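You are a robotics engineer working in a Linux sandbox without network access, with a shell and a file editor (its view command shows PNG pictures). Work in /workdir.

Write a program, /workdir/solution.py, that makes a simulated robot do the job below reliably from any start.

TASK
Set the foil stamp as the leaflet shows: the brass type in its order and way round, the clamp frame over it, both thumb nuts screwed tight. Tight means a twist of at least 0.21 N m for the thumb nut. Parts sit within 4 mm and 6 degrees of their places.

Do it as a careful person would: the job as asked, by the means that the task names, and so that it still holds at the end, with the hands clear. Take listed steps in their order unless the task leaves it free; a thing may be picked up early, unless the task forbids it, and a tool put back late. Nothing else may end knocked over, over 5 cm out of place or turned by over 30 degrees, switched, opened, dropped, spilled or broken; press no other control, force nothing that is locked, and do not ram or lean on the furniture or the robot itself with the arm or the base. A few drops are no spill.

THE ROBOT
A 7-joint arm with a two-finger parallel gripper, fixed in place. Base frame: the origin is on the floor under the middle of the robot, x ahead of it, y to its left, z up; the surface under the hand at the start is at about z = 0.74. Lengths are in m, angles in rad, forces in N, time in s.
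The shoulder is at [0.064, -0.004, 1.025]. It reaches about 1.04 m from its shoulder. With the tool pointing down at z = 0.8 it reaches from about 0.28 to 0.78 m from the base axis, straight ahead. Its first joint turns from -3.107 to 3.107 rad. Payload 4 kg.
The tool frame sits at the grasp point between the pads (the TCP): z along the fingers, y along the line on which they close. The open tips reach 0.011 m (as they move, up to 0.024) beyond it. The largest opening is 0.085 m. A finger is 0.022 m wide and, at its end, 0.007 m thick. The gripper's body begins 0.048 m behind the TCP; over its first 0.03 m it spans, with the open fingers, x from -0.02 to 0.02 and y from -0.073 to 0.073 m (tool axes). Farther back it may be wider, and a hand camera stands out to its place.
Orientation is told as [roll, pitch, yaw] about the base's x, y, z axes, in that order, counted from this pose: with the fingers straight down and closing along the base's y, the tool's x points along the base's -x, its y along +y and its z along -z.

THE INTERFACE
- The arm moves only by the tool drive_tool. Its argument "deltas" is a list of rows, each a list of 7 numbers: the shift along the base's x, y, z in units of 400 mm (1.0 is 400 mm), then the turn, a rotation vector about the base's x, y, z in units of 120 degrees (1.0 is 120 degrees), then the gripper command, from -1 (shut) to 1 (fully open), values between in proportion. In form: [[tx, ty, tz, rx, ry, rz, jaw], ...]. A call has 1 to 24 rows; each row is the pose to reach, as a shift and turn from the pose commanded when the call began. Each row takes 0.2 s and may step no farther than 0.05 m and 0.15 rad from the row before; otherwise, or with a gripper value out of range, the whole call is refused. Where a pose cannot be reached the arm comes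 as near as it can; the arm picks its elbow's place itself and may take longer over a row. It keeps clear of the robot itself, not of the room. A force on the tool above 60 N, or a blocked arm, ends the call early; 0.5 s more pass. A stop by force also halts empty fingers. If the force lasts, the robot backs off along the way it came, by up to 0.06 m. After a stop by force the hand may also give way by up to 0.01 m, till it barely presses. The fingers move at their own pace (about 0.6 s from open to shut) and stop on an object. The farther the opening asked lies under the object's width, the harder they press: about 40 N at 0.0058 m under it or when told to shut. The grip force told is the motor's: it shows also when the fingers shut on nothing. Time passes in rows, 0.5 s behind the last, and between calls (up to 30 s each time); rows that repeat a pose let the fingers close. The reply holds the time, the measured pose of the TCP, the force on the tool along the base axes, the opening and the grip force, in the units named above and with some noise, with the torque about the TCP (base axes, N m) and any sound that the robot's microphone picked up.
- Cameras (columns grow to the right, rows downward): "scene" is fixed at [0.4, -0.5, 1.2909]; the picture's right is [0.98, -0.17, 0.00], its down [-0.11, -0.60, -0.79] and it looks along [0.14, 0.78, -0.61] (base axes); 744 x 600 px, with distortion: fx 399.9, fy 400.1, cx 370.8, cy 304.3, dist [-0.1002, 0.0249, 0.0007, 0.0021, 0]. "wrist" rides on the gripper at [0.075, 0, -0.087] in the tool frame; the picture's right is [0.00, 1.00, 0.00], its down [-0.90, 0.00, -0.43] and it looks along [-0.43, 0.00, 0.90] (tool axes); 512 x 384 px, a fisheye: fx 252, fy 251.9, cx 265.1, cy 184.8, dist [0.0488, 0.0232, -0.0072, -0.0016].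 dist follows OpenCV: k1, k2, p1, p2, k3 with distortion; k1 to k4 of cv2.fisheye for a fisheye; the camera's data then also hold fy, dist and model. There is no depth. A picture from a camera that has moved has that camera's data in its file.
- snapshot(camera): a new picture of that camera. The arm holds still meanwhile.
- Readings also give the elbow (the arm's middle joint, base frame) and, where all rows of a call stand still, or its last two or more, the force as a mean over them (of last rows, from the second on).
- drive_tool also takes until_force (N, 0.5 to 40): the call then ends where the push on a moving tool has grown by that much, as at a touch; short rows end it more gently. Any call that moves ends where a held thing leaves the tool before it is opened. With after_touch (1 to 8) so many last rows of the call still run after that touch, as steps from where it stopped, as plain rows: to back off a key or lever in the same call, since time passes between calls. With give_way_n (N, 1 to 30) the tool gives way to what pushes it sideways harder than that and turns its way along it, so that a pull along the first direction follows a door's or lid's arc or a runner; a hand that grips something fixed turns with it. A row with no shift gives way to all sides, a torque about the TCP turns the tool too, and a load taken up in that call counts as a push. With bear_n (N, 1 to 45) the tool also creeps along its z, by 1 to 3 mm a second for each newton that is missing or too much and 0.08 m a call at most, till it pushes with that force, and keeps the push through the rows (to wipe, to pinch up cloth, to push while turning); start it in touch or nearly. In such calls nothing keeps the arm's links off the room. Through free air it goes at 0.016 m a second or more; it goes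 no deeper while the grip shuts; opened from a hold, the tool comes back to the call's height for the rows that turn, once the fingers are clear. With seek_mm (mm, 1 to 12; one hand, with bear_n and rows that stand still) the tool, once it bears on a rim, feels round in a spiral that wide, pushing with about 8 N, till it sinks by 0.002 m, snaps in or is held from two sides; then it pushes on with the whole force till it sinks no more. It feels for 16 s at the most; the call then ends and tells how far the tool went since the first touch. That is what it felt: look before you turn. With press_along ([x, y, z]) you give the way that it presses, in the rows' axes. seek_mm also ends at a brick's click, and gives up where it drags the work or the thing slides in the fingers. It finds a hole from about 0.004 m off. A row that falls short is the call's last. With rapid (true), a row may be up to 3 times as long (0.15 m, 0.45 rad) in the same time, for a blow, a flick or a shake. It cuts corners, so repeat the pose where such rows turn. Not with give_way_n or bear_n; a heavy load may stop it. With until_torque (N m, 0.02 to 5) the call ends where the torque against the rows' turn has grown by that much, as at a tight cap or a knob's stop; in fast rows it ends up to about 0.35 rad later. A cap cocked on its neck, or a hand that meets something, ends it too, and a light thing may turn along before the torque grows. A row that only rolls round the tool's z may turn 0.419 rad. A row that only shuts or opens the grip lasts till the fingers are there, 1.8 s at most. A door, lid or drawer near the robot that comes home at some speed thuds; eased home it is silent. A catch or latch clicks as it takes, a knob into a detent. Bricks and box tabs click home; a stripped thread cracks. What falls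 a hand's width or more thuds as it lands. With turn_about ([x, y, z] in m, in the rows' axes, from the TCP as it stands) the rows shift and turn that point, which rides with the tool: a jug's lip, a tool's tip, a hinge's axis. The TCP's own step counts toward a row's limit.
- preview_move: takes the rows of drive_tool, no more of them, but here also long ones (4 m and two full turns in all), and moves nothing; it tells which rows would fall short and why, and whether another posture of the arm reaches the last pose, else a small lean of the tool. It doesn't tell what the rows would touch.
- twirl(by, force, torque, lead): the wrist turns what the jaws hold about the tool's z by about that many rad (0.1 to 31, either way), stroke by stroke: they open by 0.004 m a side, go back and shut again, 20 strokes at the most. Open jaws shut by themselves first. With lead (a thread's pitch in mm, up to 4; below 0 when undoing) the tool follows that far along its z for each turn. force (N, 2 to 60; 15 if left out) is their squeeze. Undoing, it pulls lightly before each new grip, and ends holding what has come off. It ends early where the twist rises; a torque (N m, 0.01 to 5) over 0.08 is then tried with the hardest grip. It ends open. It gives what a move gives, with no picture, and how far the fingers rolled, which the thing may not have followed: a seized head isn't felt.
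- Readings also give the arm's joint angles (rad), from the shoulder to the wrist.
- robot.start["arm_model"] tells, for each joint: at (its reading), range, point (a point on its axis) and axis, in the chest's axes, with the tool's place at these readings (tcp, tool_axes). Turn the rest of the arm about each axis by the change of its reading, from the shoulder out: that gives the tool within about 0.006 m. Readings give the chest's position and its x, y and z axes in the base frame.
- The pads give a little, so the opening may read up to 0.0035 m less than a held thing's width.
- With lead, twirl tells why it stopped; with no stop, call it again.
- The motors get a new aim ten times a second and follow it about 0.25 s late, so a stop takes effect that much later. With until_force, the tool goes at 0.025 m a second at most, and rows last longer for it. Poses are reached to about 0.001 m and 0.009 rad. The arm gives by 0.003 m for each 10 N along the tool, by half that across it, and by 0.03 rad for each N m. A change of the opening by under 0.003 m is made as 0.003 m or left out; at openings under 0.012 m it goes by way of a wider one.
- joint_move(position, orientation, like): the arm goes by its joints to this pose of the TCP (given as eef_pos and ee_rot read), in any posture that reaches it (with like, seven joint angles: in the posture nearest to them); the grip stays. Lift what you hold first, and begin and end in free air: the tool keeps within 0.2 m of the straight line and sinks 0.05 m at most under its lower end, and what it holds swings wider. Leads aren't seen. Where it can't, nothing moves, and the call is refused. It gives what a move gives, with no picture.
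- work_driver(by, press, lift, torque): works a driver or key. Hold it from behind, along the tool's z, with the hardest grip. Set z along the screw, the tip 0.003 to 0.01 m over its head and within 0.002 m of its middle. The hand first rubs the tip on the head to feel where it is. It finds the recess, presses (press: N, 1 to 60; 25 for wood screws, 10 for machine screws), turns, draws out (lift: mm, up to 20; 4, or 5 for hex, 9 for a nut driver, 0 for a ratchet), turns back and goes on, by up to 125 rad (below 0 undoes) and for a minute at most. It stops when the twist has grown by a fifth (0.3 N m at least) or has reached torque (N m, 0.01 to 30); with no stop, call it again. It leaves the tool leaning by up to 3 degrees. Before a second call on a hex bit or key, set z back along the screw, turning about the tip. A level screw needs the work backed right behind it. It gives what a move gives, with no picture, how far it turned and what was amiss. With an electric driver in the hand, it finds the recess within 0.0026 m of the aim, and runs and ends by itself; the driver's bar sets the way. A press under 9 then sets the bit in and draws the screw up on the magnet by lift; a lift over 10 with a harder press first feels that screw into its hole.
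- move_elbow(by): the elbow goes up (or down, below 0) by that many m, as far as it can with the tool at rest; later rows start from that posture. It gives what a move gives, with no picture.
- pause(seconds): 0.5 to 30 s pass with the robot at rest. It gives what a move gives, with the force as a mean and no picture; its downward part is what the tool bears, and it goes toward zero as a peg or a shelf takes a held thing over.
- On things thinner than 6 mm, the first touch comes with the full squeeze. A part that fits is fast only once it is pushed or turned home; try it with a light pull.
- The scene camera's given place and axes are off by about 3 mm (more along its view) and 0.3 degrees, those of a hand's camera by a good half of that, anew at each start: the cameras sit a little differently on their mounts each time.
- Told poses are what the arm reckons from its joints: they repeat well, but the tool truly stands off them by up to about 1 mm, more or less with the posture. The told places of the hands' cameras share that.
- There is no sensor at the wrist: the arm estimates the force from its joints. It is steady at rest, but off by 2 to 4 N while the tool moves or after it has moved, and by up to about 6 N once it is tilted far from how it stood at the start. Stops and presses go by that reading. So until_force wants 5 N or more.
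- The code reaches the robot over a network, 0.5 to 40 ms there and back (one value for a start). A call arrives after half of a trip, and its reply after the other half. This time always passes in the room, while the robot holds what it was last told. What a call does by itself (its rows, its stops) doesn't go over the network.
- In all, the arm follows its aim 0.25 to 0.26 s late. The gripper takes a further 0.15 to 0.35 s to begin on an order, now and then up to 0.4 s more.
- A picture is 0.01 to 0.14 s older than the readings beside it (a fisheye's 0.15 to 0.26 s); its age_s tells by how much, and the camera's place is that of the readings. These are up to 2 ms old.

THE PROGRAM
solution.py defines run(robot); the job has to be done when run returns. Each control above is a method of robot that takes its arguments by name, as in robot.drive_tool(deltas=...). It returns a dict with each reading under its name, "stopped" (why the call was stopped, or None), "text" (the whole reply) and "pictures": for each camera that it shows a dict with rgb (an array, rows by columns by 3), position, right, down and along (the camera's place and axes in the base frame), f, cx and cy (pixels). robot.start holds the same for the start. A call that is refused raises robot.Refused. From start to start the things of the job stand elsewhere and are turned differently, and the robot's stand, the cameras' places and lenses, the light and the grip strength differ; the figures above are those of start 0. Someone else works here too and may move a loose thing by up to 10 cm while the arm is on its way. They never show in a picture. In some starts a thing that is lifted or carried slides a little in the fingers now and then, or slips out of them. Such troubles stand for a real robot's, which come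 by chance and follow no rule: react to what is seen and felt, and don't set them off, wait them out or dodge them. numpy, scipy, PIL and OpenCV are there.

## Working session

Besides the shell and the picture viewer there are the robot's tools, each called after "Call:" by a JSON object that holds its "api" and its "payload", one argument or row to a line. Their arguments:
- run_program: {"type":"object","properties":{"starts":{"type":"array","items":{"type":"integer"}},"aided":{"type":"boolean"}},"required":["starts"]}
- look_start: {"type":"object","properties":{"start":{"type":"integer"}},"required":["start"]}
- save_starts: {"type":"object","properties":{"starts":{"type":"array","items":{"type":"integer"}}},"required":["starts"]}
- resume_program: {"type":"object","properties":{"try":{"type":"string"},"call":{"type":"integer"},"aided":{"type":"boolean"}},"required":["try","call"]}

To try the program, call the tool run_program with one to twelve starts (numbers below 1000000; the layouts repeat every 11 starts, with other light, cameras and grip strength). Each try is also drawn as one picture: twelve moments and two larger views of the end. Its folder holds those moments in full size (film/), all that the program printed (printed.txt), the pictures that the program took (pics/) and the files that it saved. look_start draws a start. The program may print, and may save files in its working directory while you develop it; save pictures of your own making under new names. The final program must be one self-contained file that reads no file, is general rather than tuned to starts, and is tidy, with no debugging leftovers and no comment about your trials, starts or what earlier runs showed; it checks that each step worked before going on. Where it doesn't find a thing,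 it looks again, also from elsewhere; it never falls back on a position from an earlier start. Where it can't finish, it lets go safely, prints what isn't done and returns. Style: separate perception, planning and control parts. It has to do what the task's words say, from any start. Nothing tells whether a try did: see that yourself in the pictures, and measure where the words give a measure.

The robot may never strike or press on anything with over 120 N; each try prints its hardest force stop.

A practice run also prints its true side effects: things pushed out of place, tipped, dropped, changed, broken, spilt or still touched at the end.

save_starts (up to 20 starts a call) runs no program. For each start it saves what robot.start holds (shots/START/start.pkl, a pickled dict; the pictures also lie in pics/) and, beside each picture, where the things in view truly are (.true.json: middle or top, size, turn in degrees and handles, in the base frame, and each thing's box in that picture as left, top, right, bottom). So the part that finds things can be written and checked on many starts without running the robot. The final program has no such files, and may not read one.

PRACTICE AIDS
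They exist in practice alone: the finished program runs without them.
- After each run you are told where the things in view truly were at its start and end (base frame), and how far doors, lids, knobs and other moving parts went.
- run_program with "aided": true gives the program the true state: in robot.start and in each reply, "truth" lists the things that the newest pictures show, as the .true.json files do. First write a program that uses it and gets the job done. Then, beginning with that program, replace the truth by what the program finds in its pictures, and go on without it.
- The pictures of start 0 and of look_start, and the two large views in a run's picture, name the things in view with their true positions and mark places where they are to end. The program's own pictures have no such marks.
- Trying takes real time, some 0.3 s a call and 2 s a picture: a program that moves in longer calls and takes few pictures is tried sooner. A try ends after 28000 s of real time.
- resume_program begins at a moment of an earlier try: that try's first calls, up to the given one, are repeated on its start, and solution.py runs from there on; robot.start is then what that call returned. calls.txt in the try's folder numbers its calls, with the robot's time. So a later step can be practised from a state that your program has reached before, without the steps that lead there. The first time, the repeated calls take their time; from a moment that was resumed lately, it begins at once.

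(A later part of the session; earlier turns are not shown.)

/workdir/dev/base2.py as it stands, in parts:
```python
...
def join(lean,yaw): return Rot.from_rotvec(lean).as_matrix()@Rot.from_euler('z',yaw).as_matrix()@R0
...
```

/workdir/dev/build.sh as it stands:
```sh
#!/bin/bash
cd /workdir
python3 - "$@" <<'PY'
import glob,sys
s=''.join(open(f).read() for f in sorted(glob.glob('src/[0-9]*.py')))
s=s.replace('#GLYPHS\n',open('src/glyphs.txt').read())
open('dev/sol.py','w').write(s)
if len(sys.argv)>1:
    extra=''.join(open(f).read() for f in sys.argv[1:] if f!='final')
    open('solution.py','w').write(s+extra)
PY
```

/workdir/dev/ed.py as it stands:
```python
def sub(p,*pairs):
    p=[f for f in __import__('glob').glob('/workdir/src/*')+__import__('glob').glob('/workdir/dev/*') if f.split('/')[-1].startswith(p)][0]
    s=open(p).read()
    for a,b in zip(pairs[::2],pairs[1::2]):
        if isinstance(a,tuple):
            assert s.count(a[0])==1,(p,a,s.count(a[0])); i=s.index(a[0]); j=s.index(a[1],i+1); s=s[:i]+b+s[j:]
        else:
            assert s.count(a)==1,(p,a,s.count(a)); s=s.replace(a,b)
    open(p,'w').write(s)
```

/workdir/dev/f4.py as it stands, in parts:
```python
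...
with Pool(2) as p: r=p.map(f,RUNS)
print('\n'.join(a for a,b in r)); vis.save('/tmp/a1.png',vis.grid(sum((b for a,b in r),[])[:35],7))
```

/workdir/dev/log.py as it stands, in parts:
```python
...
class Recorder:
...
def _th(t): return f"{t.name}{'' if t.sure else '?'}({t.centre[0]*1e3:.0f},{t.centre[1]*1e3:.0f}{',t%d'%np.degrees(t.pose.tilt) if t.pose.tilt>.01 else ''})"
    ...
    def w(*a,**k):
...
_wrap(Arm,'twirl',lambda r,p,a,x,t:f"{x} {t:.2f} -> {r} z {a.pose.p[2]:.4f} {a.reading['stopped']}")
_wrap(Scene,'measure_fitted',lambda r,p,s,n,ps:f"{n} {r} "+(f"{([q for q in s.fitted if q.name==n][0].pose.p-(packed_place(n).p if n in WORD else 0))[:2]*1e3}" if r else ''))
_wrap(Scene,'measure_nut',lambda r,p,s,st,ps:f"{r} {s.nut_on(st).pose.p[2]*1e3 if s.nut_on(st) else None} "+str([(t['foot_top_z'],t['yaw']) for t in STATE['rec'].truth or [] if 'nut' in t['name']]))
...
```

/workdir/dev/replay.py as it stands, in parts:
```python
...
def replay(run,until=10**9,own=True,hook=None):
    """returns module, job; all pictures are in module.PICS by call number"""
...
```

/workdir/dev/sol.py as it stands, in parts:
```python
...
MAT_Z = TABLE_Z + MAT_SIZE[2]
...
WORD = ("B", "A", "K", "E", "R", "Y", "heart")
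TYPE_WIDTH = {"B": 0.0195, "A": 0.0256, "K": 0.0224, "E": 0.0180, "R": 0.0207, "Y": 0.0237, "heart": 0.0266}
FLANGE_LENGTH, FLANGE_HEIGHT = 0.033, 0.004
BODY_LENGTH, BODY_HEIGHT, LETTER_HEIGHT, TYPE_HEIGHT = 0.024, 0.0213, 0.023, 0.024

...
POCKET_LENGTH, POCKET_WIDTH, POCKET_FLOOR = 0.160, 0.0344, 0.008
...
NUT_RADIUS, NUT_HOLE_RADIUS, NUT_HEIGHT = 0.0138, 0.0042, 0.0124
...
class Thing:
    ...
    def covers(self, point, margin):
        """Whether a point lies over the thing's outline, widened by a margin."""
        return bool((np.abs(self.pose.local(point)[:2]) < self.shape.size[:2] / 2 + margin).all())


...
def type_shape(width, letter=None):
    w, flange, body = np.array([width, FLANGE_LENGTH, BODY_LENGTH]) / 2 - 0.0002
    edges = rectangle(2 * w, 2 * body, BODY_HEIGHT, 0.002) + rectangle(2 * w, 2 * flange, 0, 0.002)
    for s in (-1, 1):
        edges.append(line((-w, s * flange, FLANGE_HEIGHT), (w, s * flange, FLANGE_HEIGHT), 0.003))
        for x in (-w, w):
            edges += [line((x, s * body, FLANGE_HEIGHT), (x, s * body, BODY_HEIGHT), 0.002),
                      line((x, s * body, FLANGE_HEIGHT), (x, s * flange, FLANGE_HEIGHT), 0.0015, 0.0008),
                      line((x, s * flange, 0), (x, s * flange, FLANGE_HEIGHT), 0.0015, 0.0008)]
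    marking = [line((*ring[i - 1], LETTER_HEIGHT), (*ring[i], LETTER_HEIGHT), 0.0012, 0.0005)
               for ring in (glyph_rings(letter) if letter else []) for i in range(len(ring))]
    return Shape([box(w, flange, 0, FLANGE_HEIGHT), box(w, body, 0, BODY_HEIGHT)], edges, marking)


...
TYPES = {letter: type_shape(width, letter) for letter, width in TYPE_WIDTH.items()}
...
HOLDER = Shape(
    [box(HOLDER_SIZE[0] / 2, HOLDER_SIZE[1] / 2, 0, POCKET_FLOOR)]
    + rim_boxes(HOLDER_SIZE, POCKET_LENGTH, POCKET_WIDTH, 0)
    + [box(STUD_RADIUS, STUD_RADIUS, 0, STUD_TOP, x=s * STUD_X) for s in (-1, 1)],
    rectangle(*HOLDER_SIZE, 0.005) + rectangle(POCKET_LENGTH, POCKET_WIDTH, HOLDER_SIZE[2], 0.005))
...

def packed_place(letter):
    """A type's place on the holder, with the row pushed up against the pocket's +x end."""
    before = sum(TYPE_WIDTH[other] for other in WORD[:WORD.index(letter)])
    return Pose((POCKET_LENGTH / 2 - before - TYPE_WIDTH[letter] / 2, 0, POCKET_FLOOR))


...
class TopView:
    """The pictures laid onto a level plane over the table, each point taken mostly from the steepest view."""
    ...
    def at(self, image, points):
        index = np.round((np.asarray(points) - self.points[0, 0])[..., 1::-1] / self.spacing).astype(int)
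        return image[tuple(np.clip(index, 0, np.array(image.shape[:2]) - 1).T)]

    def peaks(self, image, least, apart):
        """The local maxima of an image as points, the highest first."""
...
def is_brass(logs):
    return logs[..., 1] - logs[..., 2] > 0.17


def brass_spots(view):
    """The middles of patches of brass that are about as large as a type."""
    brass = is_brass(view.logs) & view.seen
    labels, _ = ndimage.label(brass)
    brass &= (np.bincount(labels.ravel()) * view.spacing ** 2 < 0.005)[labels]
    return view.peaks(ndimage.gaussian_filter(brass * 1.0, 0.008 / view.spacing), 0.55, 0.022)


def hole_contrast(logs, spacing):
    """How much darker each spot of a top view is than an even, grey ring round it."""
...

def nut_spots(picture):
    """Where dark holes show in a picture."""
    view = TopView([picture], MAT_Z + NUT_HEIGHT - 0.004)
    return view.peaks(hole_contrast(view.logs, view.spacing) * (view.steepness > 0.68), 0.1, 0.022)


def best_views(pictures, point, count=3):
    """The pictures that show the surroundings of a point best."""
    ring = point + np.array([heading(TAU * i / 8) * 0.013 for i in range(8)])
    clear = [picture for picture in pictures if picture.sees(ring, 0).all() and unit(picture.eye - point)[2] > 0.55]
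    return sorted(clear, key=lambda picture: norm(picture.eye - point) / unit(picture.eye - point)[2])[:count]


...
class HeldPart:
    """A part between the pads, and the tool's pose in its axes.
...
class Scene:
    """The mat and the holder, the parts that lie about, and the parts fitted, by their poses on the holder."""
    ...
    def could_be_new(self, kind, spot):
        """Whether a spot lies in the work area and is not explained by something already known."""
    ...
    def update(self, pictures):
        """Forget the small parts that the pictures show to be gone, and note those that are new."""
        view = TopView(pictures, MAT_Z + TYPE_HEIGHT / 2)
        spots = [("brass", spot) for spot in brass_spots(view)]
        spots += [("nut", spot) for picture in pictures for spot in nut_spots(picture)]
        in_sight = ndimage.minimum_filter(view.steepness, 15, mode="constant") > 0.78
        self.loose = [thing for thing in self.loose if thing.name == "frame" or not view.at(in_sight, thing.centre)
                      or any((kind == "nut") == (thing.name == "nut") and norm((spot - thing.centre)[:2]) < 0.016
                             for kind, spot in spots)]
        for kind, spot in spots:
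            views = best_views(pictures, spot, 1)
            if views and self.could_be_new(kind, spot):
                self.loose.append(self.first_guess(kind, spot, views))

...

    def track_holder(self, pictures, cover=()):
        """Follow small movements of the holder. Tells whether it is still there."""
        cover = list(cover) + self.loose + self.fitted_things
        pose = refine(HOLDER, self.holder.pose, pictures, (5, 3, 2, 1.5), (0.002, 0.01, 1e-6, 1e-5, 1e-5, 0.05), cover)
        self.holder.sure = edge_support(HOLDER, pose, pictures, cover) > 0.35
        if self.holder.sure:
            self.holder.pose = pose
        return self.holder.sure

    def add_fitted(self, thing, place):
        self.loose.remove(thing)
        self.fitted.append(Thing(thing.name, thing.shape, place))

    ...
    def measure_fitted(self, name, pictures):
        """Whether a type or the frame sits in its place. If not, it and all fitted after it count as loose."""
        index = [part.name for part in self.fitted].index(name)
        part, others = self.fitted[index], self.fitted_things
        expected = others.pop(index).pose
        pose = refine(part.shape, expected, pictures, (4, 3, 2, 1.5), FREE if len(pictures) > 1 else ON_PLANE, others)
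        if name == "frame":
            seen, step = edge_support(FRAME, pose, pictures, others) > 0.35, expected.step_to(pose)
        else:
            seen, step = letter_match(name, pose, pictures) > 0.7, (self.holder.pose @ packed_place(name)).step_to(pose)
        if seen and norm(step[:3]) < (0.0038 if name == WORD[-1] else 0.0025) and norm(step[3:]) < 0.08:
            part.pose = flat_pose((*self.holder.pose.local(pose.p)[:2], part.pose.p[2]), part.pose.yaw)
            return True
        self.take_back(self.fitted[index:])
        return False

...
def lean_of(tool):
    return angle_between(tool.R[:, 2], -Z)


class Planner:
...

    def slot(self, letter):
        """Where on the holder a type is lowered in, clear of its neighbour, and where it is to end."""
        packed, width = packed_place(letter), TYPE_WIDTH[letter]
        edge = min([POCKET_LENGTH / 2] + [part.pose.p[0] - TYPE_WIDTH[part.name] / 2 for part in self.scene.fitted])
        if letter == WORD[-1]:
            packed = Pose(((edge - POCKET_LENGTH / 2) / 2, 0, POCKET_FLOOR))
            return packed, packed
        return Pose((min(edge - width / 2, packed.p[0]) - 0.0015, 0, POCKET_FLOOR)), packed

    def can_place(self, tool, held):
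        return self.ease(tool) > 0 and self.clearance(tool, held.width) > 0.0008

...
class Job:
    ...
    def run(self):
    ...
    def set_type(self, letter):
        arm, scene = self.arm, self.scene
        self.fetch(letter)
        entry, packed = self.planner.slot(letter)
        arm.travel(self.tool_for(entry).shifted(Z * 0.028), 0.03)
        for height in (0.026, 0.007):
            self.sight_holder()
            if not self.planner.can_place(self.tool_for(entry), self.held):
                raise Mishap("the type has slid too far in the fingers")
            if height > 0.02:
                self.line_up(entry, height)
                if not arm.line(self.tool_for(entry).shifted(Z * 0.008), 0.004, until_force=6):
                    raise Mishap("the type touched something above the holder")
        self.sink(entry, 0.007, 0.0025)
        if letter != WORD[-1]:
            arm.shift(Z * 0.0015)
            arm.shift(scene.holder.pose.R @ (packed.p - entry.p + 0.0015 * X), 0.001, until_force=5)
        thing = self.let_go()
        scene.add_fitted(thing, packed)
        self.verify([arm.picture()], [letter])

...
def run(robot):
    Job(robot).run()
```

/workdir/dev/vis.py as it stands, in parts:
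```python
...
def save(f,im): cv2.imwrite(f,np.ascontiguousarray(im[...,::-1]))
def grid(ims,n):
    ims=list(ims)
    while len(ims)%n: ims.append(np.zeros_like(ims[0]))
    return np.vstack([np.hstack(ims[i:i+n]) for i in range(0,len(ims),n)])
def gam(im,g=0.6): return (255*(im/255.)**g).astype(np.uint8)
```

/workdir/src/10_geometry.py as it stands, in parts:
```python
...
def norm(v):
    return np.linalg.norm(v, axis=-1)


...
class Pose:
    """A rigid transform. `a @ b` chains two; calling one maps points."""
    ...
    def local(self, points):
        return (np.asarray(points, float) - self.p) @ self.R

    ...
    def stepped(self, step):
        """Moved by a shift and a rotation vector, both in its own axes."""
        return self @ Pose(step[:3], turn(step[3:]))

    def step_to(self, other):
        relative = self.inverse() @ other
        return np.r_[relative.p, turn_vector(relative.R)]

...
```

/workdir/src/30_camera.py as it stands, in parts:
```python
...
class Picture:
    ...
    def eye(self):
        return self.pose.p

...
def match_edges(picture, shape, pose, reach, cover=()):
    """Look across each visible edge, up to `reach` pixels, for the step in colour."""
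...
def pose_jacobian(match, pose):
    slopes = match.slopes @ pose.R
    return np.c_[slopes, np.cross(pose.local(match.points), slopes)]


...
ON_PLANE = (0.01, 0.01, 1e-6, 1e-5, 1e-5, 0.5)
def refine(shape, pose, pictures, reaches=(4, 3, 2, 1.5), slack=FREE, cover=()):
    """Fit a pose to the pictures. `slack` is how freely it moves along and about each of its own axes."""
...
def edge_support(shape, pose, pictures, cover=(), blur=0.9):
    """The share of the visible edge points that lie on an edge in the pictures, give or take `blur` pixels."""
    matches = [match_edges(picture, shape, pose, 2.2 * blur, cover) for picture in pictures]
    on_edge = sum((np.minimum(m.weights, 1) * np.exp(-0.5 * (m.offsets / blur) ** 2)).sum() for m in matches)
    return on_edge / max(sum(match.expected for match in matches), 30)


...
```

View /workdir/runs/014_start2/film.png

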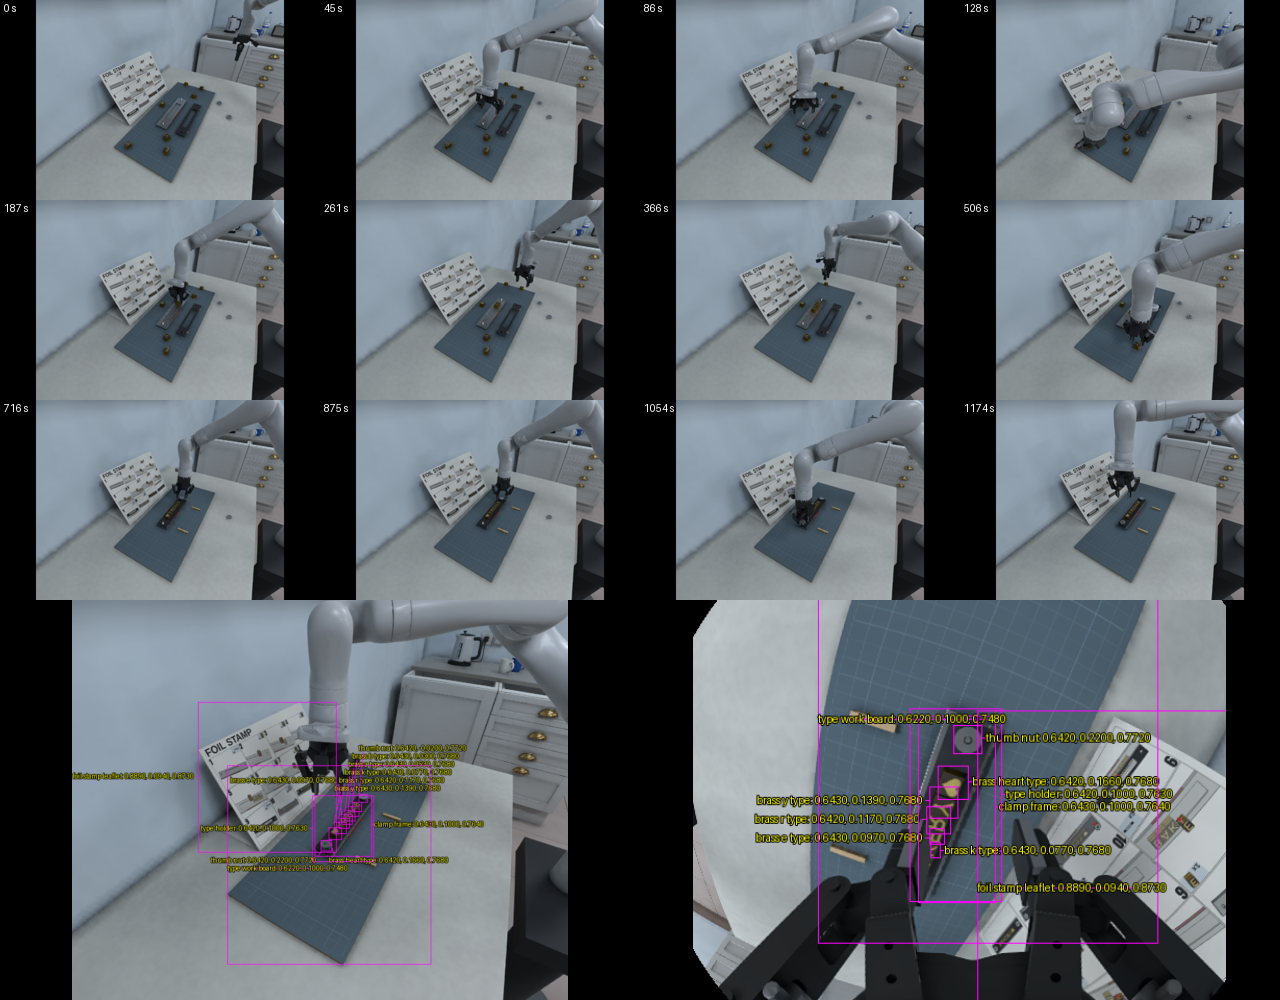

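```bash
cd /workdir && grep -h "examine\|search\|MISHAP" runs/014_start[27]/trace.txt | cut -c1-150; cat > /tmp/v.py <<'E'
from replay import *
from multiprocessing import Pool
def f(run):
    obs=[]
    def hook(m):
        g=m.HeldPart.update
        def u(s,p):
            first=s.seen is None; r=g(s,p)
            if r and r.name in m.WORD and m.lean_of(p.tool)<.1: obs.append((r.name,r.pose,p,first))
            return r
        m.HeldPart.update=u
    m,j=replay(run,hook=hook); out={}
    for n,pose,p,first in obs:
        sh=m.TYPES[n]; e=m.match_edges(p,sh,pose,2.5); loc=pose.local(e.points); sl=e.slopes@pose.R
        idx=[np.argmin(m.norm(sh.points-q)) for q in loc]; t=sh.tangents[idx]; mk=sh.is_marking[idx]
        for q,s,o,tt,k in zip(loc,sl,e.offsets,t,mk):
            if k: nrm=-np.cross(m.Z,tt); key='letter'
            elif abs(tt[0])>.9: nrm=m.Y*np.sign(q[1]); key=f'alongx z{q[2]*1e3:.0f}'
            elif abs(tt[1])>.9: nrm=m.X*np.sign(q[0]); key=f'alongy z{q[2]*1e3:.0f} '+('near' if pose.local(p.eye)[0]*q[0]>0 else 'far')+(' f' if abs(q[1])>.012 and q[2]>.001 else '')
            else: nrm=m.Y*np.sign(q[1]); key='vert '+('flange' if q[2]<.004 else 'body')
            out.setdefault(key,[]).append(o/(s@nrm)*1e3)
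            if k: out.setdefault('scale '+n,[]).append((o/(s@nrm)*1e3,nrm@q*1e3))
    r=run+'\n'
    for k,v in sorted(out.items()):
        v=np.array(v)
        if v.ndim==1: r+=f'  {k}: n{len(v)} {np.median(v):.2f}+-{np.median(abs(v-np.median(v))):.2f}\n'
        else: r+=f'  {k} {np.polyfit(v[:,1],v[:,0].clip(-.7,.7),1)*[100,1]}'
    return r
with Pool(2) as p: print('\n'.join(p.map(f,['runs/014_start2','runs/014_start7'])))
E
./py /tmp/v.py | grep -v Trouble
```

```text
[51 t=84] examine nut?(655,181) -> nut?(655,181) err[312.3 216.2   8.2] yaw0.0 tilt0/0 | frame(537,100) heart?(728,76) B?(712,414) R?(696,-234) K?(573
[61 t=98] examine nut?(655,181) -> GONE err[312.3 216.2   8.2] yaw0.0 tilt0/0 | frame(537,100) heart?(728,76) B?(712,414) R?(696,-234) K?(573,-238) A?
[70 t=111] examine nut?(655,19) -> GONE err[233.3 160.2   8.2] yaw0.0 tilt0/0 | frame(537,100) heart?(728,76) B?(712,414) R?(696,-234) K?(573,-238) A?
[79 t=124] examine B?(712,414) -> B(713,413) err[0.1 0.4 0. ] yaw0.2 tilt0/0
[106 t=160] examine B?(523,280) -> B(523,280) err[0.1 0.  0. ] yaw0.8 tilt0/0
[143 t=208] examine A?(589,-114) -> A(589,-112) err[-0.2  0.3  0. ] yaw0.2 tilt0/0
[185 t=262] examine K?(573,-238) -> K(574,-238) err[-0.   0.1  0. ] yaw0.6 tilt0/0
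[225 t=315] examine E?(548,350) -> E(549,347) err[-0.1 -0.   0. ] yaw-0.2 tilt0/0
[262 t=362] examine R?(696,-234) -> R(696,-235) err[-0.  0.  0.] yaw0.5 tilt0/0
[302 t=414] examine heart?(728,76) -> heart(728,75) err[0.  0.2 0. ] yaw-0.7 tilt0/0
[316 t=431] search frame(536,101) heart?(728,79) Y?(585,287) nut?(424,-141) nut?(346,-35)
[326 t=451] examine Y?(585,287) -> Y(584,283) err[-0.   0.1  0. ] yaw-0.6 tilt0/0
[340 t=470] MISHAP set_type the type has slid too far in the fingers
[358 t=496] examine Y?(523,301) -> Y(523,302) err[ 0.1 -0.7  0. ] yaw-0.3 tilt0/0
[397 t=549] examine heart?(728,79) -> heart(728,75) err[-0.   0.3  0. ] yaw-0.1 tilt0/0
[473 t=648] examine nut?(424,-141) -> nut(422,-141) err[-0.5 -0.4  0.2] yaw0.0 tilt0/0
[520 t=903] examine nut?(346,-35) -> nut(343,-35) err[-0.  -0.   0.2] yaw0.0 tilt0/0
[52 t=81] examine nut?(655,180) -> GONE err[106.1 249.4   0.2] yaw0.0 tilt0/0 | frame(537,100) brass?(752,-80) heart?(716,287) B?(620,332) brass?(650,
[61 t=94] examine B?(620,332) -> B(624,331) err[-0.2  0.1  0. ] yaw-0.2 tilt0/0
[99 t=144] examine brass?(752,-80) -> A(755,-79) err[-0.   0.5  0. ] yaw0.4 tilt0/0
[140 t=196] examine brass?(650,-272) -> K(656,-279) err[-0.1  0.3  0. ] yaw0.1 tilt0/0
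[177 t=242] examine E?(514,282) -> E(515,283) err[-0.  0.  0.] yaw-0.6 tilt0/0
[219 t=299] examine R?(612,-182) -> R(613,-182) err[0.  0.4 0. ] yaw-0.4 tilt0/0
[259 t=352] examine Y?(634,410) -> Y(638,407) err[-0.3  0.1  0. ] yaw-0.0 tilt0/0
[299 t=404] examine heart?(716,287) -> heart(720,289) err[-0.3  0.2  0. ] yaw-0.7 tilt0/0
[325 t=440] examine heart?(522,300) -> heart(523,300) err[-0.5  0.1  0. ] yaw-0.4 tilt0/0
[399 t=544] examine nut?(550,-71) -> nut(549,-69) err[-0.3  0.3  0.2] yaw0.0 tilt0/0
[408 t=557] examine nut?(662,22) -> GONE err[113.5  90.8   0.2] yaw0.0 tilt0/0 | nut(549,-69) nut?(482,-204) nut?(570,-1) nut?(617,57)
[419 t=572] examine nut?(617,57) -> GONE err[ 67.7 126.2   0.2] yaw0.0 tilt0/0 | nut(549,-69) nut?(482,-204) nut?(570,-1)
[467 t=829] examine nut?(482,-204) -> nut(482,-203) err[-0.2  0.2  0.2] yaw0.0 tilt0/0
The stamp is set and both thumb nuts are tight.
The stamp is set and both thumb nuts are tight.
runs/014_start2
  alongx z4: n10 -0.22+-0.15
  alongy z-0 near: n226 0.55+-0.20
  alongy z0 near: n101 0.46+-0.18
  alongy z21 far: n238 -0.33+-0.21
  alongy z21 near: n240 0.51+-0.18
  alongy z4 near f: n60 0.01+-0.25
  letter: n1551 0.06+-0.11
  scale A [2.51 0.04]  scale B [ 1.99 -0.07]  scale E [ 1.81 -0.02]  scale K [ 0.58 -0.03]  scale R [ 0.82 -0.03]  scale Y [1.17 0.04]  scale heart [2.21 0.07]  vert body: n120 0.12+-0.20
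  vert flange: n60 0.18+-0.20

runs/014_start7
  alongx z4: n12 0.21+-0.07
  alongy z-0 near: n145 0.40+-0.19
  alongy z0 near: n154 0.33+-0.16
  alongy z21 far: n206 -0.34+-0.20
  alongy z21 near: n210 0.30+-0.26
  alongy z4 near f: n47 -0.02+-0.31
  letter: n1381 0.11+-0.09
  scale A [1.99 0.06]  scale B [1.16 0.  ]  scale E [0.16 0.06]  scale K [1.2  0.06]  scale R [2.13 0.02]  scale Y [3.13 0.04]  scale heart [2.71 0.09]  vert body: n166 0.08+-0.24
  vert flange: n60 0.13+-0.16
```

```bash
cd /workdir && cat > /tmp/v.py <<'E'
from replay import *
import vis
from multiprocessing import Pool
def f(run):
    ims=[]; out=[run]
    def hook(m):
        g=m.Scene.update
        def u(s,ps):
            before=list(s.loose); g(s,ps); v=m.TopView(ps,m.MAT_Z+m.TYPE_HEIGHT/2)
            sm=m.ndimage.gaussian_filter(m.is_brass(v.logs)*v.seen*1.0,4)
            ins=m.ndimage.minimum_filter(v.steepness,15,mode="constant")
            out.append(f"{m.STATE['rec'].n}: "+' '.join(f"{t.name}:{v.at(m.ndimage.maximum_filter(sm,9),t.centre):.2f}" for t in before if t.name not in('nut','frame') and v.at(ins,t.centre)>.7))
            for t in before:
                if t not in s.loose and t.name!='nut':
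                    out.append(f"  drop {m._th(t)} steep {v.at(ins,t.centre):.2f}")
                    i=np.round((t.centre-v.points[0,0])[1::-1]/.002).astype(int); c=lambda a:cv2.resize(np.pad(a,((30,30),(30,30),(0,0)))[i[0]:i[0]+60,i[1]:i[1]+60].astype(np.float32),None,fx=4,fy=4,interpolation=0)
                    ims.extend([vis.gam(c(np.exp(v.logs)).clip(0,255)),c(np.repeat(m.is_brass(v.logs)[...,None],3,2)*255.).astype(np.uint8)])
        m.Scene.update=u
    m,j=replay(run,hook=hook)
    return out,ims
with Pool(2) as p: r=p.map(f,['runs/014_start2','runs/014_start7'])
for o,_ in r: print(' | '.join(o))
vis.save('/tmp/a1.png',vis.grid(r[0][1]+r[1][1],4))
E
./py /tmp/v.py | grep -v Trouble
```

```text
The stamp is set and both thumb nuts are tight.
runs/014_start2 | 42:  | 51:  | 61:  | 70: heart:0.75 | 79: B:0.65 | 106: Y:0.59 E:0.61 B:0.88 | 143: A:0.76 | 185: R:0.76 K:0.83 | 225: Y:0.48 E:0.77 |   drop Y(584,283) steep 0.97 | 262: R:0.90 | 302: heart:0.88 | 316:  | 326: Y:0.77 | 358: Y:0.66 | 397: heart:0.85 | 473:  | 520: 
runs/014_start7 | 42:  | 52: heart:0.83 | 61: heart:0.87 B:0.86 Y:0.62 | 99: brass:0.88 | 140: brass:0.79 R:0.66 | 177: E:0.78 | 219: R:0.82 | 259: Y:0.76 | 299: heart:0.84 | 325: heart:0.79 | 399:  | 408:  | 419:  | 467: 
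```

View /tmp/a1.png

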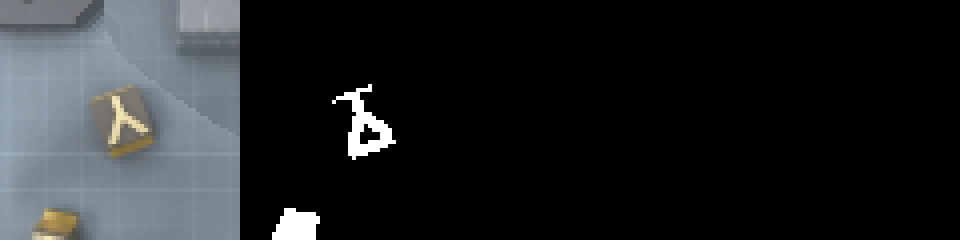

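```bash
cd /workdir && cat > /tmp/v.py <<'E'
from replay import *
from multiprocessing import Pool
from scipy.optimize import minimize
def f(run):
    sets=[]; out=[run]
    def hook(m):
        g=m.stood_level
        def u(sh,pose,ps,gr):
            r=g(sh,pose,ps,gr); n=[k for k,v in m.TYPES.items() if v is sh]
            if n and r.tilt<.01: sets.append((n[0],r,ps))
            return r
        m.stood_level=u
        g2=m.Scene.confirm
        def c(s,t,p):
            r=g2(s,t,p)
            if r and t.name in m.WORD: sets.append((t.name,t.pose,[p]))
            return r
        m.Scene.confirm=c
        g3=m.HeldPart.update
        def u3(s,p):
            r=g3(s,p)
            if r and r.name in m.WORD and m.lean_of(p.tool)<.1 and not hasattr(s,'x'): sets.append((r.name,r.pose,[p])); s.x=1
            return r
        m.HeldPart.update=u3
        g4=m.nut_spots
        def ns(p):
            v=m.TopView([p],m.MAT_Z+m.NUT_HEIGHT-.004); im=m.hole_contrast(v.logs,v.spacing); r=g4(p); T=[np.array(t['centre']) for t in m.STATE['rec'].truth if 'nut' in t['name']]+[np.array(x) for x in (((.343,-.035),(.422,-.141)) if run[-1]=='2' else ((.549,-.069),(.482,-.203)))]
            sc=m.STATE['job'].scene
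            for q in r:
                real=any(m.norm(q[:2]-t[:2])<.015 for t in T)
                if real or sc.could_be_new('nut',q): out.append(f"{'R' if real else 'f'}{v.at(im,q):.2f}")
            return r
        m.nut_spots=ns
    m,j=replay(run,hook=hook)
    rings=m.glyph_rings
    def shapes(x):
        m.LETTER_HEIGHT=.023+x[0]*1e-3; m.BODY_HEIGHT=.0213+x[1]*1e-3; m.glyph_rings=lambda l:[r*(1+x[2]/100) for r in rings(l)]
        m.BODY_LENGTH=.024+x[4]*1e-3; m.FLANGE_LENGTH=.033+x[5]*1e-3; m.FLANGE_HEIGHT=.004+x[6]*1e-3
        return {l:m.type_shape(w+x[3]*1e-3,l) for l,w in m.TYPE_WIDTH.items()}
    x=np.zeros(7)
    for it in range(4):
        S=shapes(x); D=[shapes(x+1e-3*e) for e in np.eye(7)]; A=np.zeros((7,7)); b=np.zeros(7)
        for k,(n,pose,ps) in enumerate(sets):
            pose=m.refine(S[n],pose,ps,(2,1.5),m.ON_PLANE); J=[];r=[];w=[]
            if any(len(d[n].points)!=len(S[n].points) for d in D): continue
            for p in ps:
                e=m.match_edges(p,S[n],pose,2); idx=[np.argmin(m.norm(S[n].points-q)) for q in pose.local(e.points)]
                J.append(np.c_[np.stack([((d[n].points-S[n].points)[idx]*1e3*(e.slopes@pose.R)).sum(1) for d in D],1),m.pose_jacobian(e,pose)[:,[0,1,5]]]); r.append(e.offsets); w.append(e.weights/(1+(e.offsets/.6)**2))
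            J=np.vstack(J); r=np.concatenate(r); w=np.concatenate(w); H=J.T*w@J; g=J.T*w@r; K=H[:7,7:]@np.linalg.inv(H[7:,7:]); A+=H[:7,:7]-K@H[7:,:7]; b+=g[:7]-K@g[7:]
        x=x+1.3*np.linalg.solve(A+np.eye(7),b)
    return ' '.join(sorted(out))+f'\n{len(sets)} letterH bodyH scale% width bodyL flangeL flangeH {x}'
with Pool(2) as p: print('\n'.join(p.map(f,['runs/014_start2','runs/014_start7'])))
E
./py /tmp/v.py | grep -v Trouble
```

```text
The stamp is set and both thumb nuts are tight.
The stamp is set and both thumb nuts are tight.
R0.49 R0.49 R0.65 R0.74 R0.93 R0.93 R1.12 R1.17 R1.22 R1.27 R1.28 f0.12 f0.16 f0.23 f0.40 runs/014_start2
28 letterH bodyH scale% width bodyL flangeL flangeH [1.01 0.61 1.16 0.07 0.08 0.11 1.07]
R0.84 R0.93 R1.04 R1.11 R1.12 R1.19 R1.32 R1.38 R1.42 R1.51 R1.53 R1.76 R1.81 R1.87 f0.12 f0.13 f0.19 f0.28 f0.30 runs/014_start7
23 letterH bodyH scale% width bodyL flangeL flangeH [0.86 0.2  1.69 0.09 0.06 0.26 0.84]
```

```bash
cd /workdir && cat > /tmp/e.py <<'E'
from ed import sub
import re,glob
s=open('src/glyphs.txt').read(); s=re.sub(r'-?\d+',lambda m:str(round(int(m.group())*1.014)),s); open('src/glyphs.txt','w').write(s)
sub('20_',"FLANGE_LENGTH, FLANGE_HEIGHT = 0.033, 0.004","FLANGE_LENGTH, FLANGE_HEIGHT = 0.033, 0.005","BODY_LENGTH, BODY_HEIGHT, LETTER_HEIGHT, TYPE_HEIGHT = 0.024, 0.0213, 0.023, 0.024","BODY_LENGTH, BODY_HEIGHT, TYPE_HEIGHT = 0.024, 0.0218, 0.024","/ 2 - 0.0002","/ 2 - 0.00015")
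for f in glob.glob('src/*.py'):
    s=open(f).read().replace('LETTER_HEIGHT','TYPE_HEIGHT'); open(f,'w').write(s)
sub('40_','''    brass &= (np.bincount(labels.ravel()) * view.spacing ** 2 < 0.005)[labels]
    return view.peaks(ndimage.gaussian_filter(brass * 1.0, 0.008 / view.spacing), 0.55, 0.022)''','''    brass &= (np.bincount(labels.ravel()) * view.spacing ** 2 < 0.005)[labels]
    brass = ndimage.binary_closing(brass, iterations=round(0.008 / view.spacing))
    return view.peaks(ndimage.gaussian_filter(brass * 1.0, 0.008 / view.spacing), 0.5, 0.022)''',
('def nut_spots','def best_views'),'''def nut_spots(pictures):
    """Where dark holes show in the pictures, each with its contrast, the clearest first."""
    holes = []
    for picture in pictures:
        view = TopView([picture], MAT_Z + NUT_HEIGHT - 0.004)
        contrast = hole_contrast(view.logs, view.spacing) * (view.steepness > 0.68)
        holes += [(view.at(contrast, spot), spot) for spot in view.peaks(contrast, 0.1, 0.022)]
    return sorted(holes, key=lambda hole: -hole[0])


''',
'''        spots += [("nut", spot) for picture in pictures for spot in nut_spots(picture)]''','''        spots += [("nut", spot) for contrast, spot in nut_spots(pictures)
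                  if contrast > 0.45 or not self.holder.covers(spot, 0.015)]''',
('    def track_holder','    def add_fitted'),'''    def track_holder(self, pictures, held=()):
        """Follow small movements of the holder. Tells whether it is still there."""
        cover = list(held) + self.frames + self.small_parts + self.fitted_things
        pose = refine(HOLDER, self.holder.pose, pictures, (5, 3, 2, 1.5), ON_PLANE, cover)
        self.holder.sure = edge_support(HOLDER, pose, pictures, cover) > 0.35
        step = self.holder.pose.step_to(pose)
        if held:
            # A held part hides most of the few edges that tell the holder's place along the row.
            step[0] = np.clip(step[0], -0.0004, 0.0004)
        if self.holder.sure:
            self.holder.pose = self.holder.pose.stepped(step)
        return self.holder.sure

''',
"norm(step[:3]) < (0.0038 if name == WORD[-1] else 0.0025)","norm(step[:3]) < (0.0032 if name == WORD[-1] else 0.0025)",
"(self.holder.pose @ packed_place(name)).step_to(pose)","(self.holder.pose @ type_place(name)).step_to(pose)")
sub('20_',('def packed_place','\n\n\n'),'''def type_place(letter):
    """A type's place on the holder: pushed up towards the pocket's +x end, the last one midway in the room left."""
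    before = sum(TYPE_WIDTH[other] for other in WORD[:WORD.index(letter)])
    x = -before / 2 if letter == WORD[-1] else POCKET_LENGTH / 2 - before - TYPE_WIDTH[letter] / 2
    return Pose((x, 0, POCKET_FLOOR))''')
sub('50_',('    def slot','    def can_place'),'''    def entry(self, letter):
        """Where on the holder a type is lowered in, clear of its neighbour."""
        edge = min([POCKET_LENGTH / 2] + [part.pose.p[0] - TYPE_WIDTH[part.name] / 2 for part in self.scene.fitted])
        if letter == WORD[-1]:
            return Pose(((edge - POCKET_LENGTH / 2) / 2, 0, POCKET_FLOOR))
        return Pose((min(edge - TYPE_WIDTH[letter] / 2, type_place(letter).p[0]) - 0.0015, 0, POCKET_FLOOR))

''')
sub('80_',"entry, packed = self.planner.slot(letter)","entry, place = self.planner.entry(letter), type_place(letter)","(packed.p - entry.p","(place.p - entry.p","add_fitted(thing, packed)","add_fitted(thing, place)")
sub('log.py','packed_place','type_place')
E
./py /tmp/e.py && cat src/glyphs.txt && dev/build.sh final dev/log.py && python3 -c "import solution"
```

```text
GLYPHS = {
    "B": ("-6 -103 75 -103 75 102 0 102 -24 98 -48 84 -62 51 -59 26 -52 10 -70 -16 -74 -47 -63 -77 -41 -96",
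          "-38 -41 -32 -22 -14 -13 40 -13 40 -67 -15 -67 -30 -59", "-25 47 -19 61 -4 67 40 67 40 23 -8 23 -21 31"),
    "A": ("105 -102 18 102 -18 102 -105 -102 -69 -102 -48 -56 48 -56 69 -102", "-32 -20 0 54 32 -20"),
    "K": ("89 -102 89 102 54 102 54 12 -47 102 -93 99 -4 12 -93 -99 -53 -102 25 -12 54 -39 54 -102",),
    "E": ("68 -102 68 102 -67 102 -67 67 32 67 32 21 -47 21 -47 -15 32 -15 32 -68 -67 -68 -67 -102",),
    "R": ("-47 -102 11 -24 46 -24 46 -102 81 -102 81 102 -14 102 -40 96 -63 79 -77 44 -74 20 -61 -4 -33 -23 -86 -99",
          "-42 41 -37 54 -22 65 -8 67 46 67 46 11 -16 11 -35 23"),
    "Y": ("17 -102 17 -23 100 99 62 102 0 16 -62 102 -100 99 -17 -23 -17 -102",),
    "heart": ("0 -93 34 -55 86 -11 106 18 111 43 104 66 91 81 73 91 48 94 24 86 0 60 -24 86 -48 94 -73 91 -91 81 "
              "-104 66 -111 43 -106 18 -86 -11 -34 -55",),
}
```

Call:
{"api": "run_program", "payload": {
  "starts": [0,3,4,5,8,9],
  "aided": true
}}

```text
start 0: the program ran to its end; ended at 1285 s after 609 calls; force stops 0; side effects: none; picture: runs/015_start0/film.png
truly, at the start (base frame, m): brass heart type middle [0.732, 0.223, 0.76], turned 112.0 degrees; brass y type middle [0.698, 0.332, 0.76], turned 139.0 degrees; brass r type middle [0.675, -0.265, 0.756], turned -169.0 degrees; brass e type middle [0.49, 0.326, 0.76], turned -152.0 degrees; brass k type middle [0.733, -0.236, 0.76], turned 148.0 degrees; brass a type middle [0.745, 0.157, 0.76], turned -6.0 degrees; brass b type middle [0.587, 0.478, 0.752], turned -92.0 degrees; clamp frame middle [0.537, 0.1, 0.758], turned -90.0 degrees; thumb nut middle [0.547, -0.245, 0.754], turned -69.0 degrees; thumb nut middle [0.335, -0.109, 0.746], turned 108.0 degrees
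truly, at the end (base frame, m): brass heart type middle [0.642, 0.165, 0.768], turned -91.0 degrees; brass y type middle [0.643, 0.138, 0.768], turned -90.0 degrees; brass r type middle [0.643, 0.116, 0.768], turned -90.0 degrees; brass e type middle [0.642, 0.096, 0.768], turned -90.0 degrees; brass k type middle [0.643, 0.076, 0.768], turned -90.0 degrees; brass a type middle [0.642, 0.052, 0.768], turned -90.0 degrees; brass b type middle [0.642, 0.029, 0.768], turned -90.0 degrees; clamp frame middle [0.642, 0.099, 0.764], turned -90.0 degrees; thumb nut middle [0.642, -0.021, 0.772], turned -99.0 degrees; thumb nut middle [0.643, 0.219, 0.772], turned -129.0 degrees; type holder middle [0.642, 0.099, 0.763], turned -90.0 degrees; type work board middle [0.622, 0.1, 0.748], turned -90.0 degrees; foil stamp leaflet middle [0.898, 0.107, 0.873], turned -91.0 degrees
Trouble: the part 'B' does not go into its place.
Trouble: the part 'B' does not go into its place.
The stamp is set and both thumb nuts are tight.

start 3: the program ran to its end; ended at 1529 s after 945 calls; force stops 0; side effects: none; picture: runs/015_start3/film.png
truly, at the start (base frame, m): brass heart type middle [0.734, 0.222, 0.76], turned 178.0 degrees; brass y type middle [0.755, 0.335, 0.76], turned -18.0 degrees; brass r type middle [0.677, -0.224, 0.76], turned 94.0 degrees; brass e type middle [0.423, 0.271, 0.752], turned -104.0 degrees; brass k type middle [0.675, -0.171, 0.76], turned 24.0 degrees; brass a type middle [0.748, -0.039, 0.76], turned -13.0 degrees; brass b type middle [0.629, 0.431, 0.76], turned -179.0 degrees; clamp frame middle [0.537, 0.1, 0.758], turned -90.0 degrees; thumb nut middle [0.511, -0.075, 0.754], turned 170.0 degrees; thumb nut middle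 [0.468, -0.199, 0.752], turned -41.0 degrees; type work board middle [0.622, 0.1, 0.748], turned -90.0 degrees; type holder middle [0.642, 0.1, 0.763], turned -90.0 degrees
truly, at the end (base frame, m): brass heart type middle [0.734, 0.222, 0.76], turned 178.0 degrees; brass y type middle [0.755, 0.335, 0.76], turned -18.0 degrees; brass r type middle [0.642, 0.116, 0.768], turned -90.0 degrees; brass e type middle [0.642, 0.097, 0.768], turned -90.0 degrees; brass k type middle [0.642, 0.077, 0.768], turned -90.0 degrees; brass a type middle [0.642, 0.053, 0.768], turned -90.0 degrees; brass b type middle [0.642, 0.03, 0.768], turned -90.0 degrees; clamp frame middle [0.537, 0.1, 0.758], turned -90.0 degrees; thumb nut middle [0.511, -0.075, 0.754], turned 170.0 degrees; thumb nut middle [0.468, -0.199, 0.752], turned -40.0 degrees; type holder middle [0.642, 0.1, 0.763], turned -90.0 degrees; type work board middle [0.622, 0.1, 0.748], turned -90.0 degrees; foil stamp leaflet middle [0.89, 0.05, 0.873], turned -90.0 degrees
Trouble: the part 'Y' was not found or not taken up.
Trouble: the part 'Y' was not found or not taken up.
Trouble: the part 'Y' was not found or not taken up.
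Trouble: the part 'Y' was not found or not taken up.
Trouble: the part 'Y' was not found or not taken up.
Not done: type Y is not set.
Not done: type heart is not set.
Not done: the clamp frame is not on.
Not done: a thumb nut is not tight.
Not done: a thumb nut is not tight.

start 4: the program ran to its end; ended at 748 s after 518 calls; force stops 0; side effects: none; picture: runs/015_start4/film.png
truly, at the start (base frame, m): brass heart type middle [0.735, 0.199, 0.76], turned 162.0 degrees; brass y type middle [0.598, 0.368, 0.76], turned 91.0 degrees; brass r type middle [0.621, -0.264, 0.76], turned 170.0 degrees; brass e type middle [0.552, 0.413, 0.756], turned -141.0 degrees; brass k type middle [0.581, -0.187, 0.76], turned 107.0 degrees; brass a type middle [0.746, -0.095, 0.76], turned -121.0 degrees; brass b type middle [0.714, 0.342, 0.76], turned -148.0 degrees; clamp frame middle [0.537, 0.05, 0.758], turned -90.0 degrees; thumb nut middle [0.554, -0.284, 0.754], turned 2.0 degrees; thumb nut middle [0.386, -0.165, 0.746], turned 73.0 degrees; type work board middle [0.622, 0.05, 0.748], turned -90.0 degrees; type holder middle [0.642, 0.05, 0.763], turned -90.0 degrees
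truly, at the end (base frame, m): brass heart type middle [0.641, 0.116, 0.768], turned -90.0 degrees; brass y type middle [0.641, 0.09, 0.768], turned -90.0 degrees; brass r type middle [0.641, 0.067, 0.768], turned -90.0 degrees; brass e type middle [0.642, 0.047, 0.768], turned -90.0 degrees; brass k type middle [0.642, 0.027, 0.768], turned -90.0 degrees; brass a type middle [0.642, 0.002, 0.768], turned -90.0 degrees; brass b type middle [0.642, -0.02, 0.768], turned -90.0 degrees; clamp frame middle [0.641, 0.051, 0.764], turned -90.0 degrees; thumb nut middle [0.554, -0.284, 0.754], turned 2.0 degrees; thumb nut middle [0.386, -0.165, 0.746], turned 73.0 degrees; type holder middle [0.642, 0.05, 0.763], turned -90.0 degrees; type work board middle [0.622, 0.05, 0.748], turned -90.0 degrees; foil stamp leaflet middle [0.899, 0.022, 0.873], turned -90.0 degrees
Trouble: the type has slid too far in the fingers.
Trouble: the part 'frame' does not sit in its place.
Trouble: there is no safe way to grip a part.
Trouble: the part 'frame' does not go into its place.
Trouble: the part 'Y' does not sit in its place.
Not done: type Y is not set.
Not done: type heart is not set.
Not done: the clamp frame is not on.
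Not done: a thumb nut is not tight.
Not done: a thumb nut is not tight.

start 5: the program ran to its end; ended at 565 s after 355 calls; force stops 0; side effects: none; picture: runs/015_start5/film.png
truly, at the start (base frame, m): brass heart type middle [0.597, 0.089, 0.76], turned -149.0 degrees; brass y type middle [0.626, 0.228, 0.76], turned 14.0 degrees; brass r type middle [0.612, -0.359, 0.76], turned -18.0 degrees; brass e type middle [0.55, 0.283, 0.752], turned -125.0 degrees; brass k type middle [0.736, -0.367, 0.76], turned -7.0 degrees; brass a type middle [0.727, -0.07, 0.76], turned 163.0 degrees; brass b type middle [0.719, 0.277, 0.75], turned 86.0 degrees; clamp frame middle [0.537, -0.1, 0.758], turned -90.0 degrees; thumb nut middle [0.543, -0.492, 0.746], turned 123.0 degrees; thumb nut middle [0.507, -0.44, 0.754], turned -16.0 degrees; type work board middle [0.622, -0.1, 0.748], turned -90.0 degrees; type holder middle [0.642, -0.1, 0.763], turned -90.0 degrees
truly, at the end (base frame, m): brass heart type middle [0.597, 0.089, 0.76], turned -149.0 degrees; brass y type middle [0.626, 0.228, 0.76], turned 14.0 degrees; brass r type middle [0.523, -0.296, 0.76], turned 0.0 degrees; brass e type middle [0.55, 0.283, 0.752], turned -125.0 degrees; brass k type middle [0.736, -0.367, 0.76], turned -7.0 degrees; brass a type middle [0.522, 0.122, 0.76], turned 90.0 degrees; brass b type middle [0.718, 0.284, 0.75], turned 93.0 degrees; clamp frame middle [0.537, -0.1, 0.758], turned -90.0 degrees; thumb nut middle [0.543, -0.492, 0.746], turned 123.0 degrees; thumb nut middle [0.507, -0.44, 0.754], turned -16.0 degrees; foil stamp leaflet middle [0.888, -0.076, 0.873], turned -90.0 degrees; type holder middle [0.642, -0.1, 0.763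], turned -90.0 degrees; type work board middle [0.622, -0.1, 0.748], turned -90.0 degrees
Trouble: there is no safe way to grip a part.
Trouble: there is no safe way to grip a part.
Trouble: there is no safe way to grip a part.
Trouble: there is no safe way to grip a part.
Trouble: the fingers touched something on their way to a part.
Not done: type B is not set.
Not done: type A is not set.
Not done: type K is not set.
Not done: type E is not set.
Not done: type R is not set.
Not done: type Y is not set.
Not done: type heart is not set.
Not done: the clamp frame is not on.
Not done: a thumb nut is not tight.
Not done: a thumb nut is not tight.

start 8: the program ran to its end; ended at 631 s after 452 calls; force stops 0; side effects: none; picture: runs/015_start8/film.png
truly, at the start (base frame, m): brass heart type middle [0.708, 0.058, 0.76], turned 147.0 degrees; brass y type middle [0.676, 0.383, 0.752], turned 125.0 degrees; brass r type middle [0.58, -0.222, 0.76], turned -40.0 degrees; brass e type middle [0.488, 0.207, 0.76], turned -174.0 degrees; brass k type middle [0.704, -0.237, 0.76], turned 89.0 degrees; brass a type middle [0.735, -0.017, 0.76], turned 145.0 degrees; brass b type middle [0.602, 0.334, 0.76], turned 106.0 degrees; clamp frame middle [0.537, 0.0, 0.758], turned -90.0 degrees; thumb nut middle [0.474, -0.374, 0.746], turned -28.0 degrees; thumb nut middle [0.361, -0.273, 0.746], turned -57.0 degrees; type holder middle [0.642, 0.0, 0.763], turned -90.0 degrees; type work board middle [0.622, 0.0, 0.748], turned -90.0 degrees; foil stamp leaflet middle [0.891, -0.01, 0.873], turned -88.0 degrees
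truly, at the end (base frame, m): brass heart type middle [0.647, 0.066, 0.768], turned -90.0 degrees; brass y type middle [0.647, 0.039, 0.768], turned -90.0 degrees; brass r type middle [0.647, 0.017, 0.768], turned -90.0 degrees; brass e type middle [0.647, -0.003, 0.768], turned -90.0 degrees; brass k type middle [0.649, -0.023, 0.768], turned -90.0 degrees; brass a type middle [0.648, -0.047, 0.768], turned -90.0 degrees; brass b type middle [0.649, -0.07, 0.768], turned -90.0 degrees; clamp frame middle [0.648, 0.0, 0.764], turned -90.0 degrees; thumb nut middle [0.474, -0.374, 0.746], turned -28.0 degrees; thumb nut middle [0.361, -0.273, 0.746], turned -57.0 degrees; type holder middle [0.648, 0.0, 0.763], turned -90.0 degrees; type work board middle [0.622, 0.0, 0.748], turned -90.0 degrees; foil stamp leaflet middle [0.891, -0.01, 0.873], turned -88.0 degrees
Trouble: the part 'frame' does not sit in its place.
Trouble: the fingers did not close on the part as expected.
Trouble: the part 'B' does not sit in its place.
Trouble: the fingers touched something on their way to a part.
Trouble: the fingers touched something on their way to a part.
Not done: type B is not set.
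Not done: type A is not set.
Not done: type K is not set.
Not done: type E is not set.
Not done: type R is not set.
Not done: type Y is not set.
Not done: type heart is not set.
Not done: the clamp frame is not on.
Not done: a thumb nut is not tight.
Not done: a thumb nut is not tight.

start 9: the program ran to its end; ended at 1235 s after 553 calls; force stops 0; side effects: none; picture: runs/015_start9/film.png
truly, at the start (base frame, m): brass heart type middle [0.783, 0.195, 0.76], turned 65.0 degrees; brass y type middle [0.648, 0.444, 0.752], turned 122.0 degrees; brass r type middle [0.704, -0.188, 0.76], turned -86.0 degrees; brass e type middle [0.494, 0.27, 0.749], turned 166.0 degrees; brass k type middle [0.67, -0.277, 0.76], turned -45.0 degrees; brass a type middle [0.778, 0.083, 0.76], turned 71.0 degrees; brass b type middle [0.688, 0.278, 0.76], turned 99.0 degrees; clamp frame middle [0.587, 0.05, 0.758], turned -90.0 degrees; thumb nut middle [0.45, -0.039, 0.746], turned 61.0 degrees; thumb nut middle [0.523, -0.119, 0.754], turned 140.0 degrees; type work board middle [0.672, 0.05, 0.748], turned -90.0 degrees; type holder middle [0.692, 0.05, 0.763], turned -90.0 degrees
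truly, at the end (base frame, m): brass heart type middle [0.693, 0.115, 0.768], turned -91.0 degrees; brass y type middle [0.693, 0.089, 0.768], turned -90.0 degrees; brass r type middle [0.693, 0.066, 0.768], turned -90.0 degrees; brass e type middle [0.693, 0.047, 0.768], turned -90.0 degrees; brass k type middle [0.693, 0.026, 0.768], turned -90.0 degrees; brass a type middle [0.692, 0.002, 0.768], turned -90.0 degrees; brass b type middle [0.693, -0.02, 0.768], turned -90.0 degrees; clamp frame middle [0.693, 0.05, 0.764], turned -91.0 degrees; thumb nut middle [0.693, 0.17, 0.772], turned 67.0 degrees; thumb nut middle [0.692, -0.07, 0.772], turned -153.0 degrees; type holder middle [0.693, 0.05, 0.763], turned -90.0 degrees; type work board middle [0.672, 0.05, 0.748], turned -90.0 degrees; foil stamp leaflet middle [0.939, 0.05, 0.873], turned -90.0 degrees
The stamp is set and both thumb nuts are tight.
```

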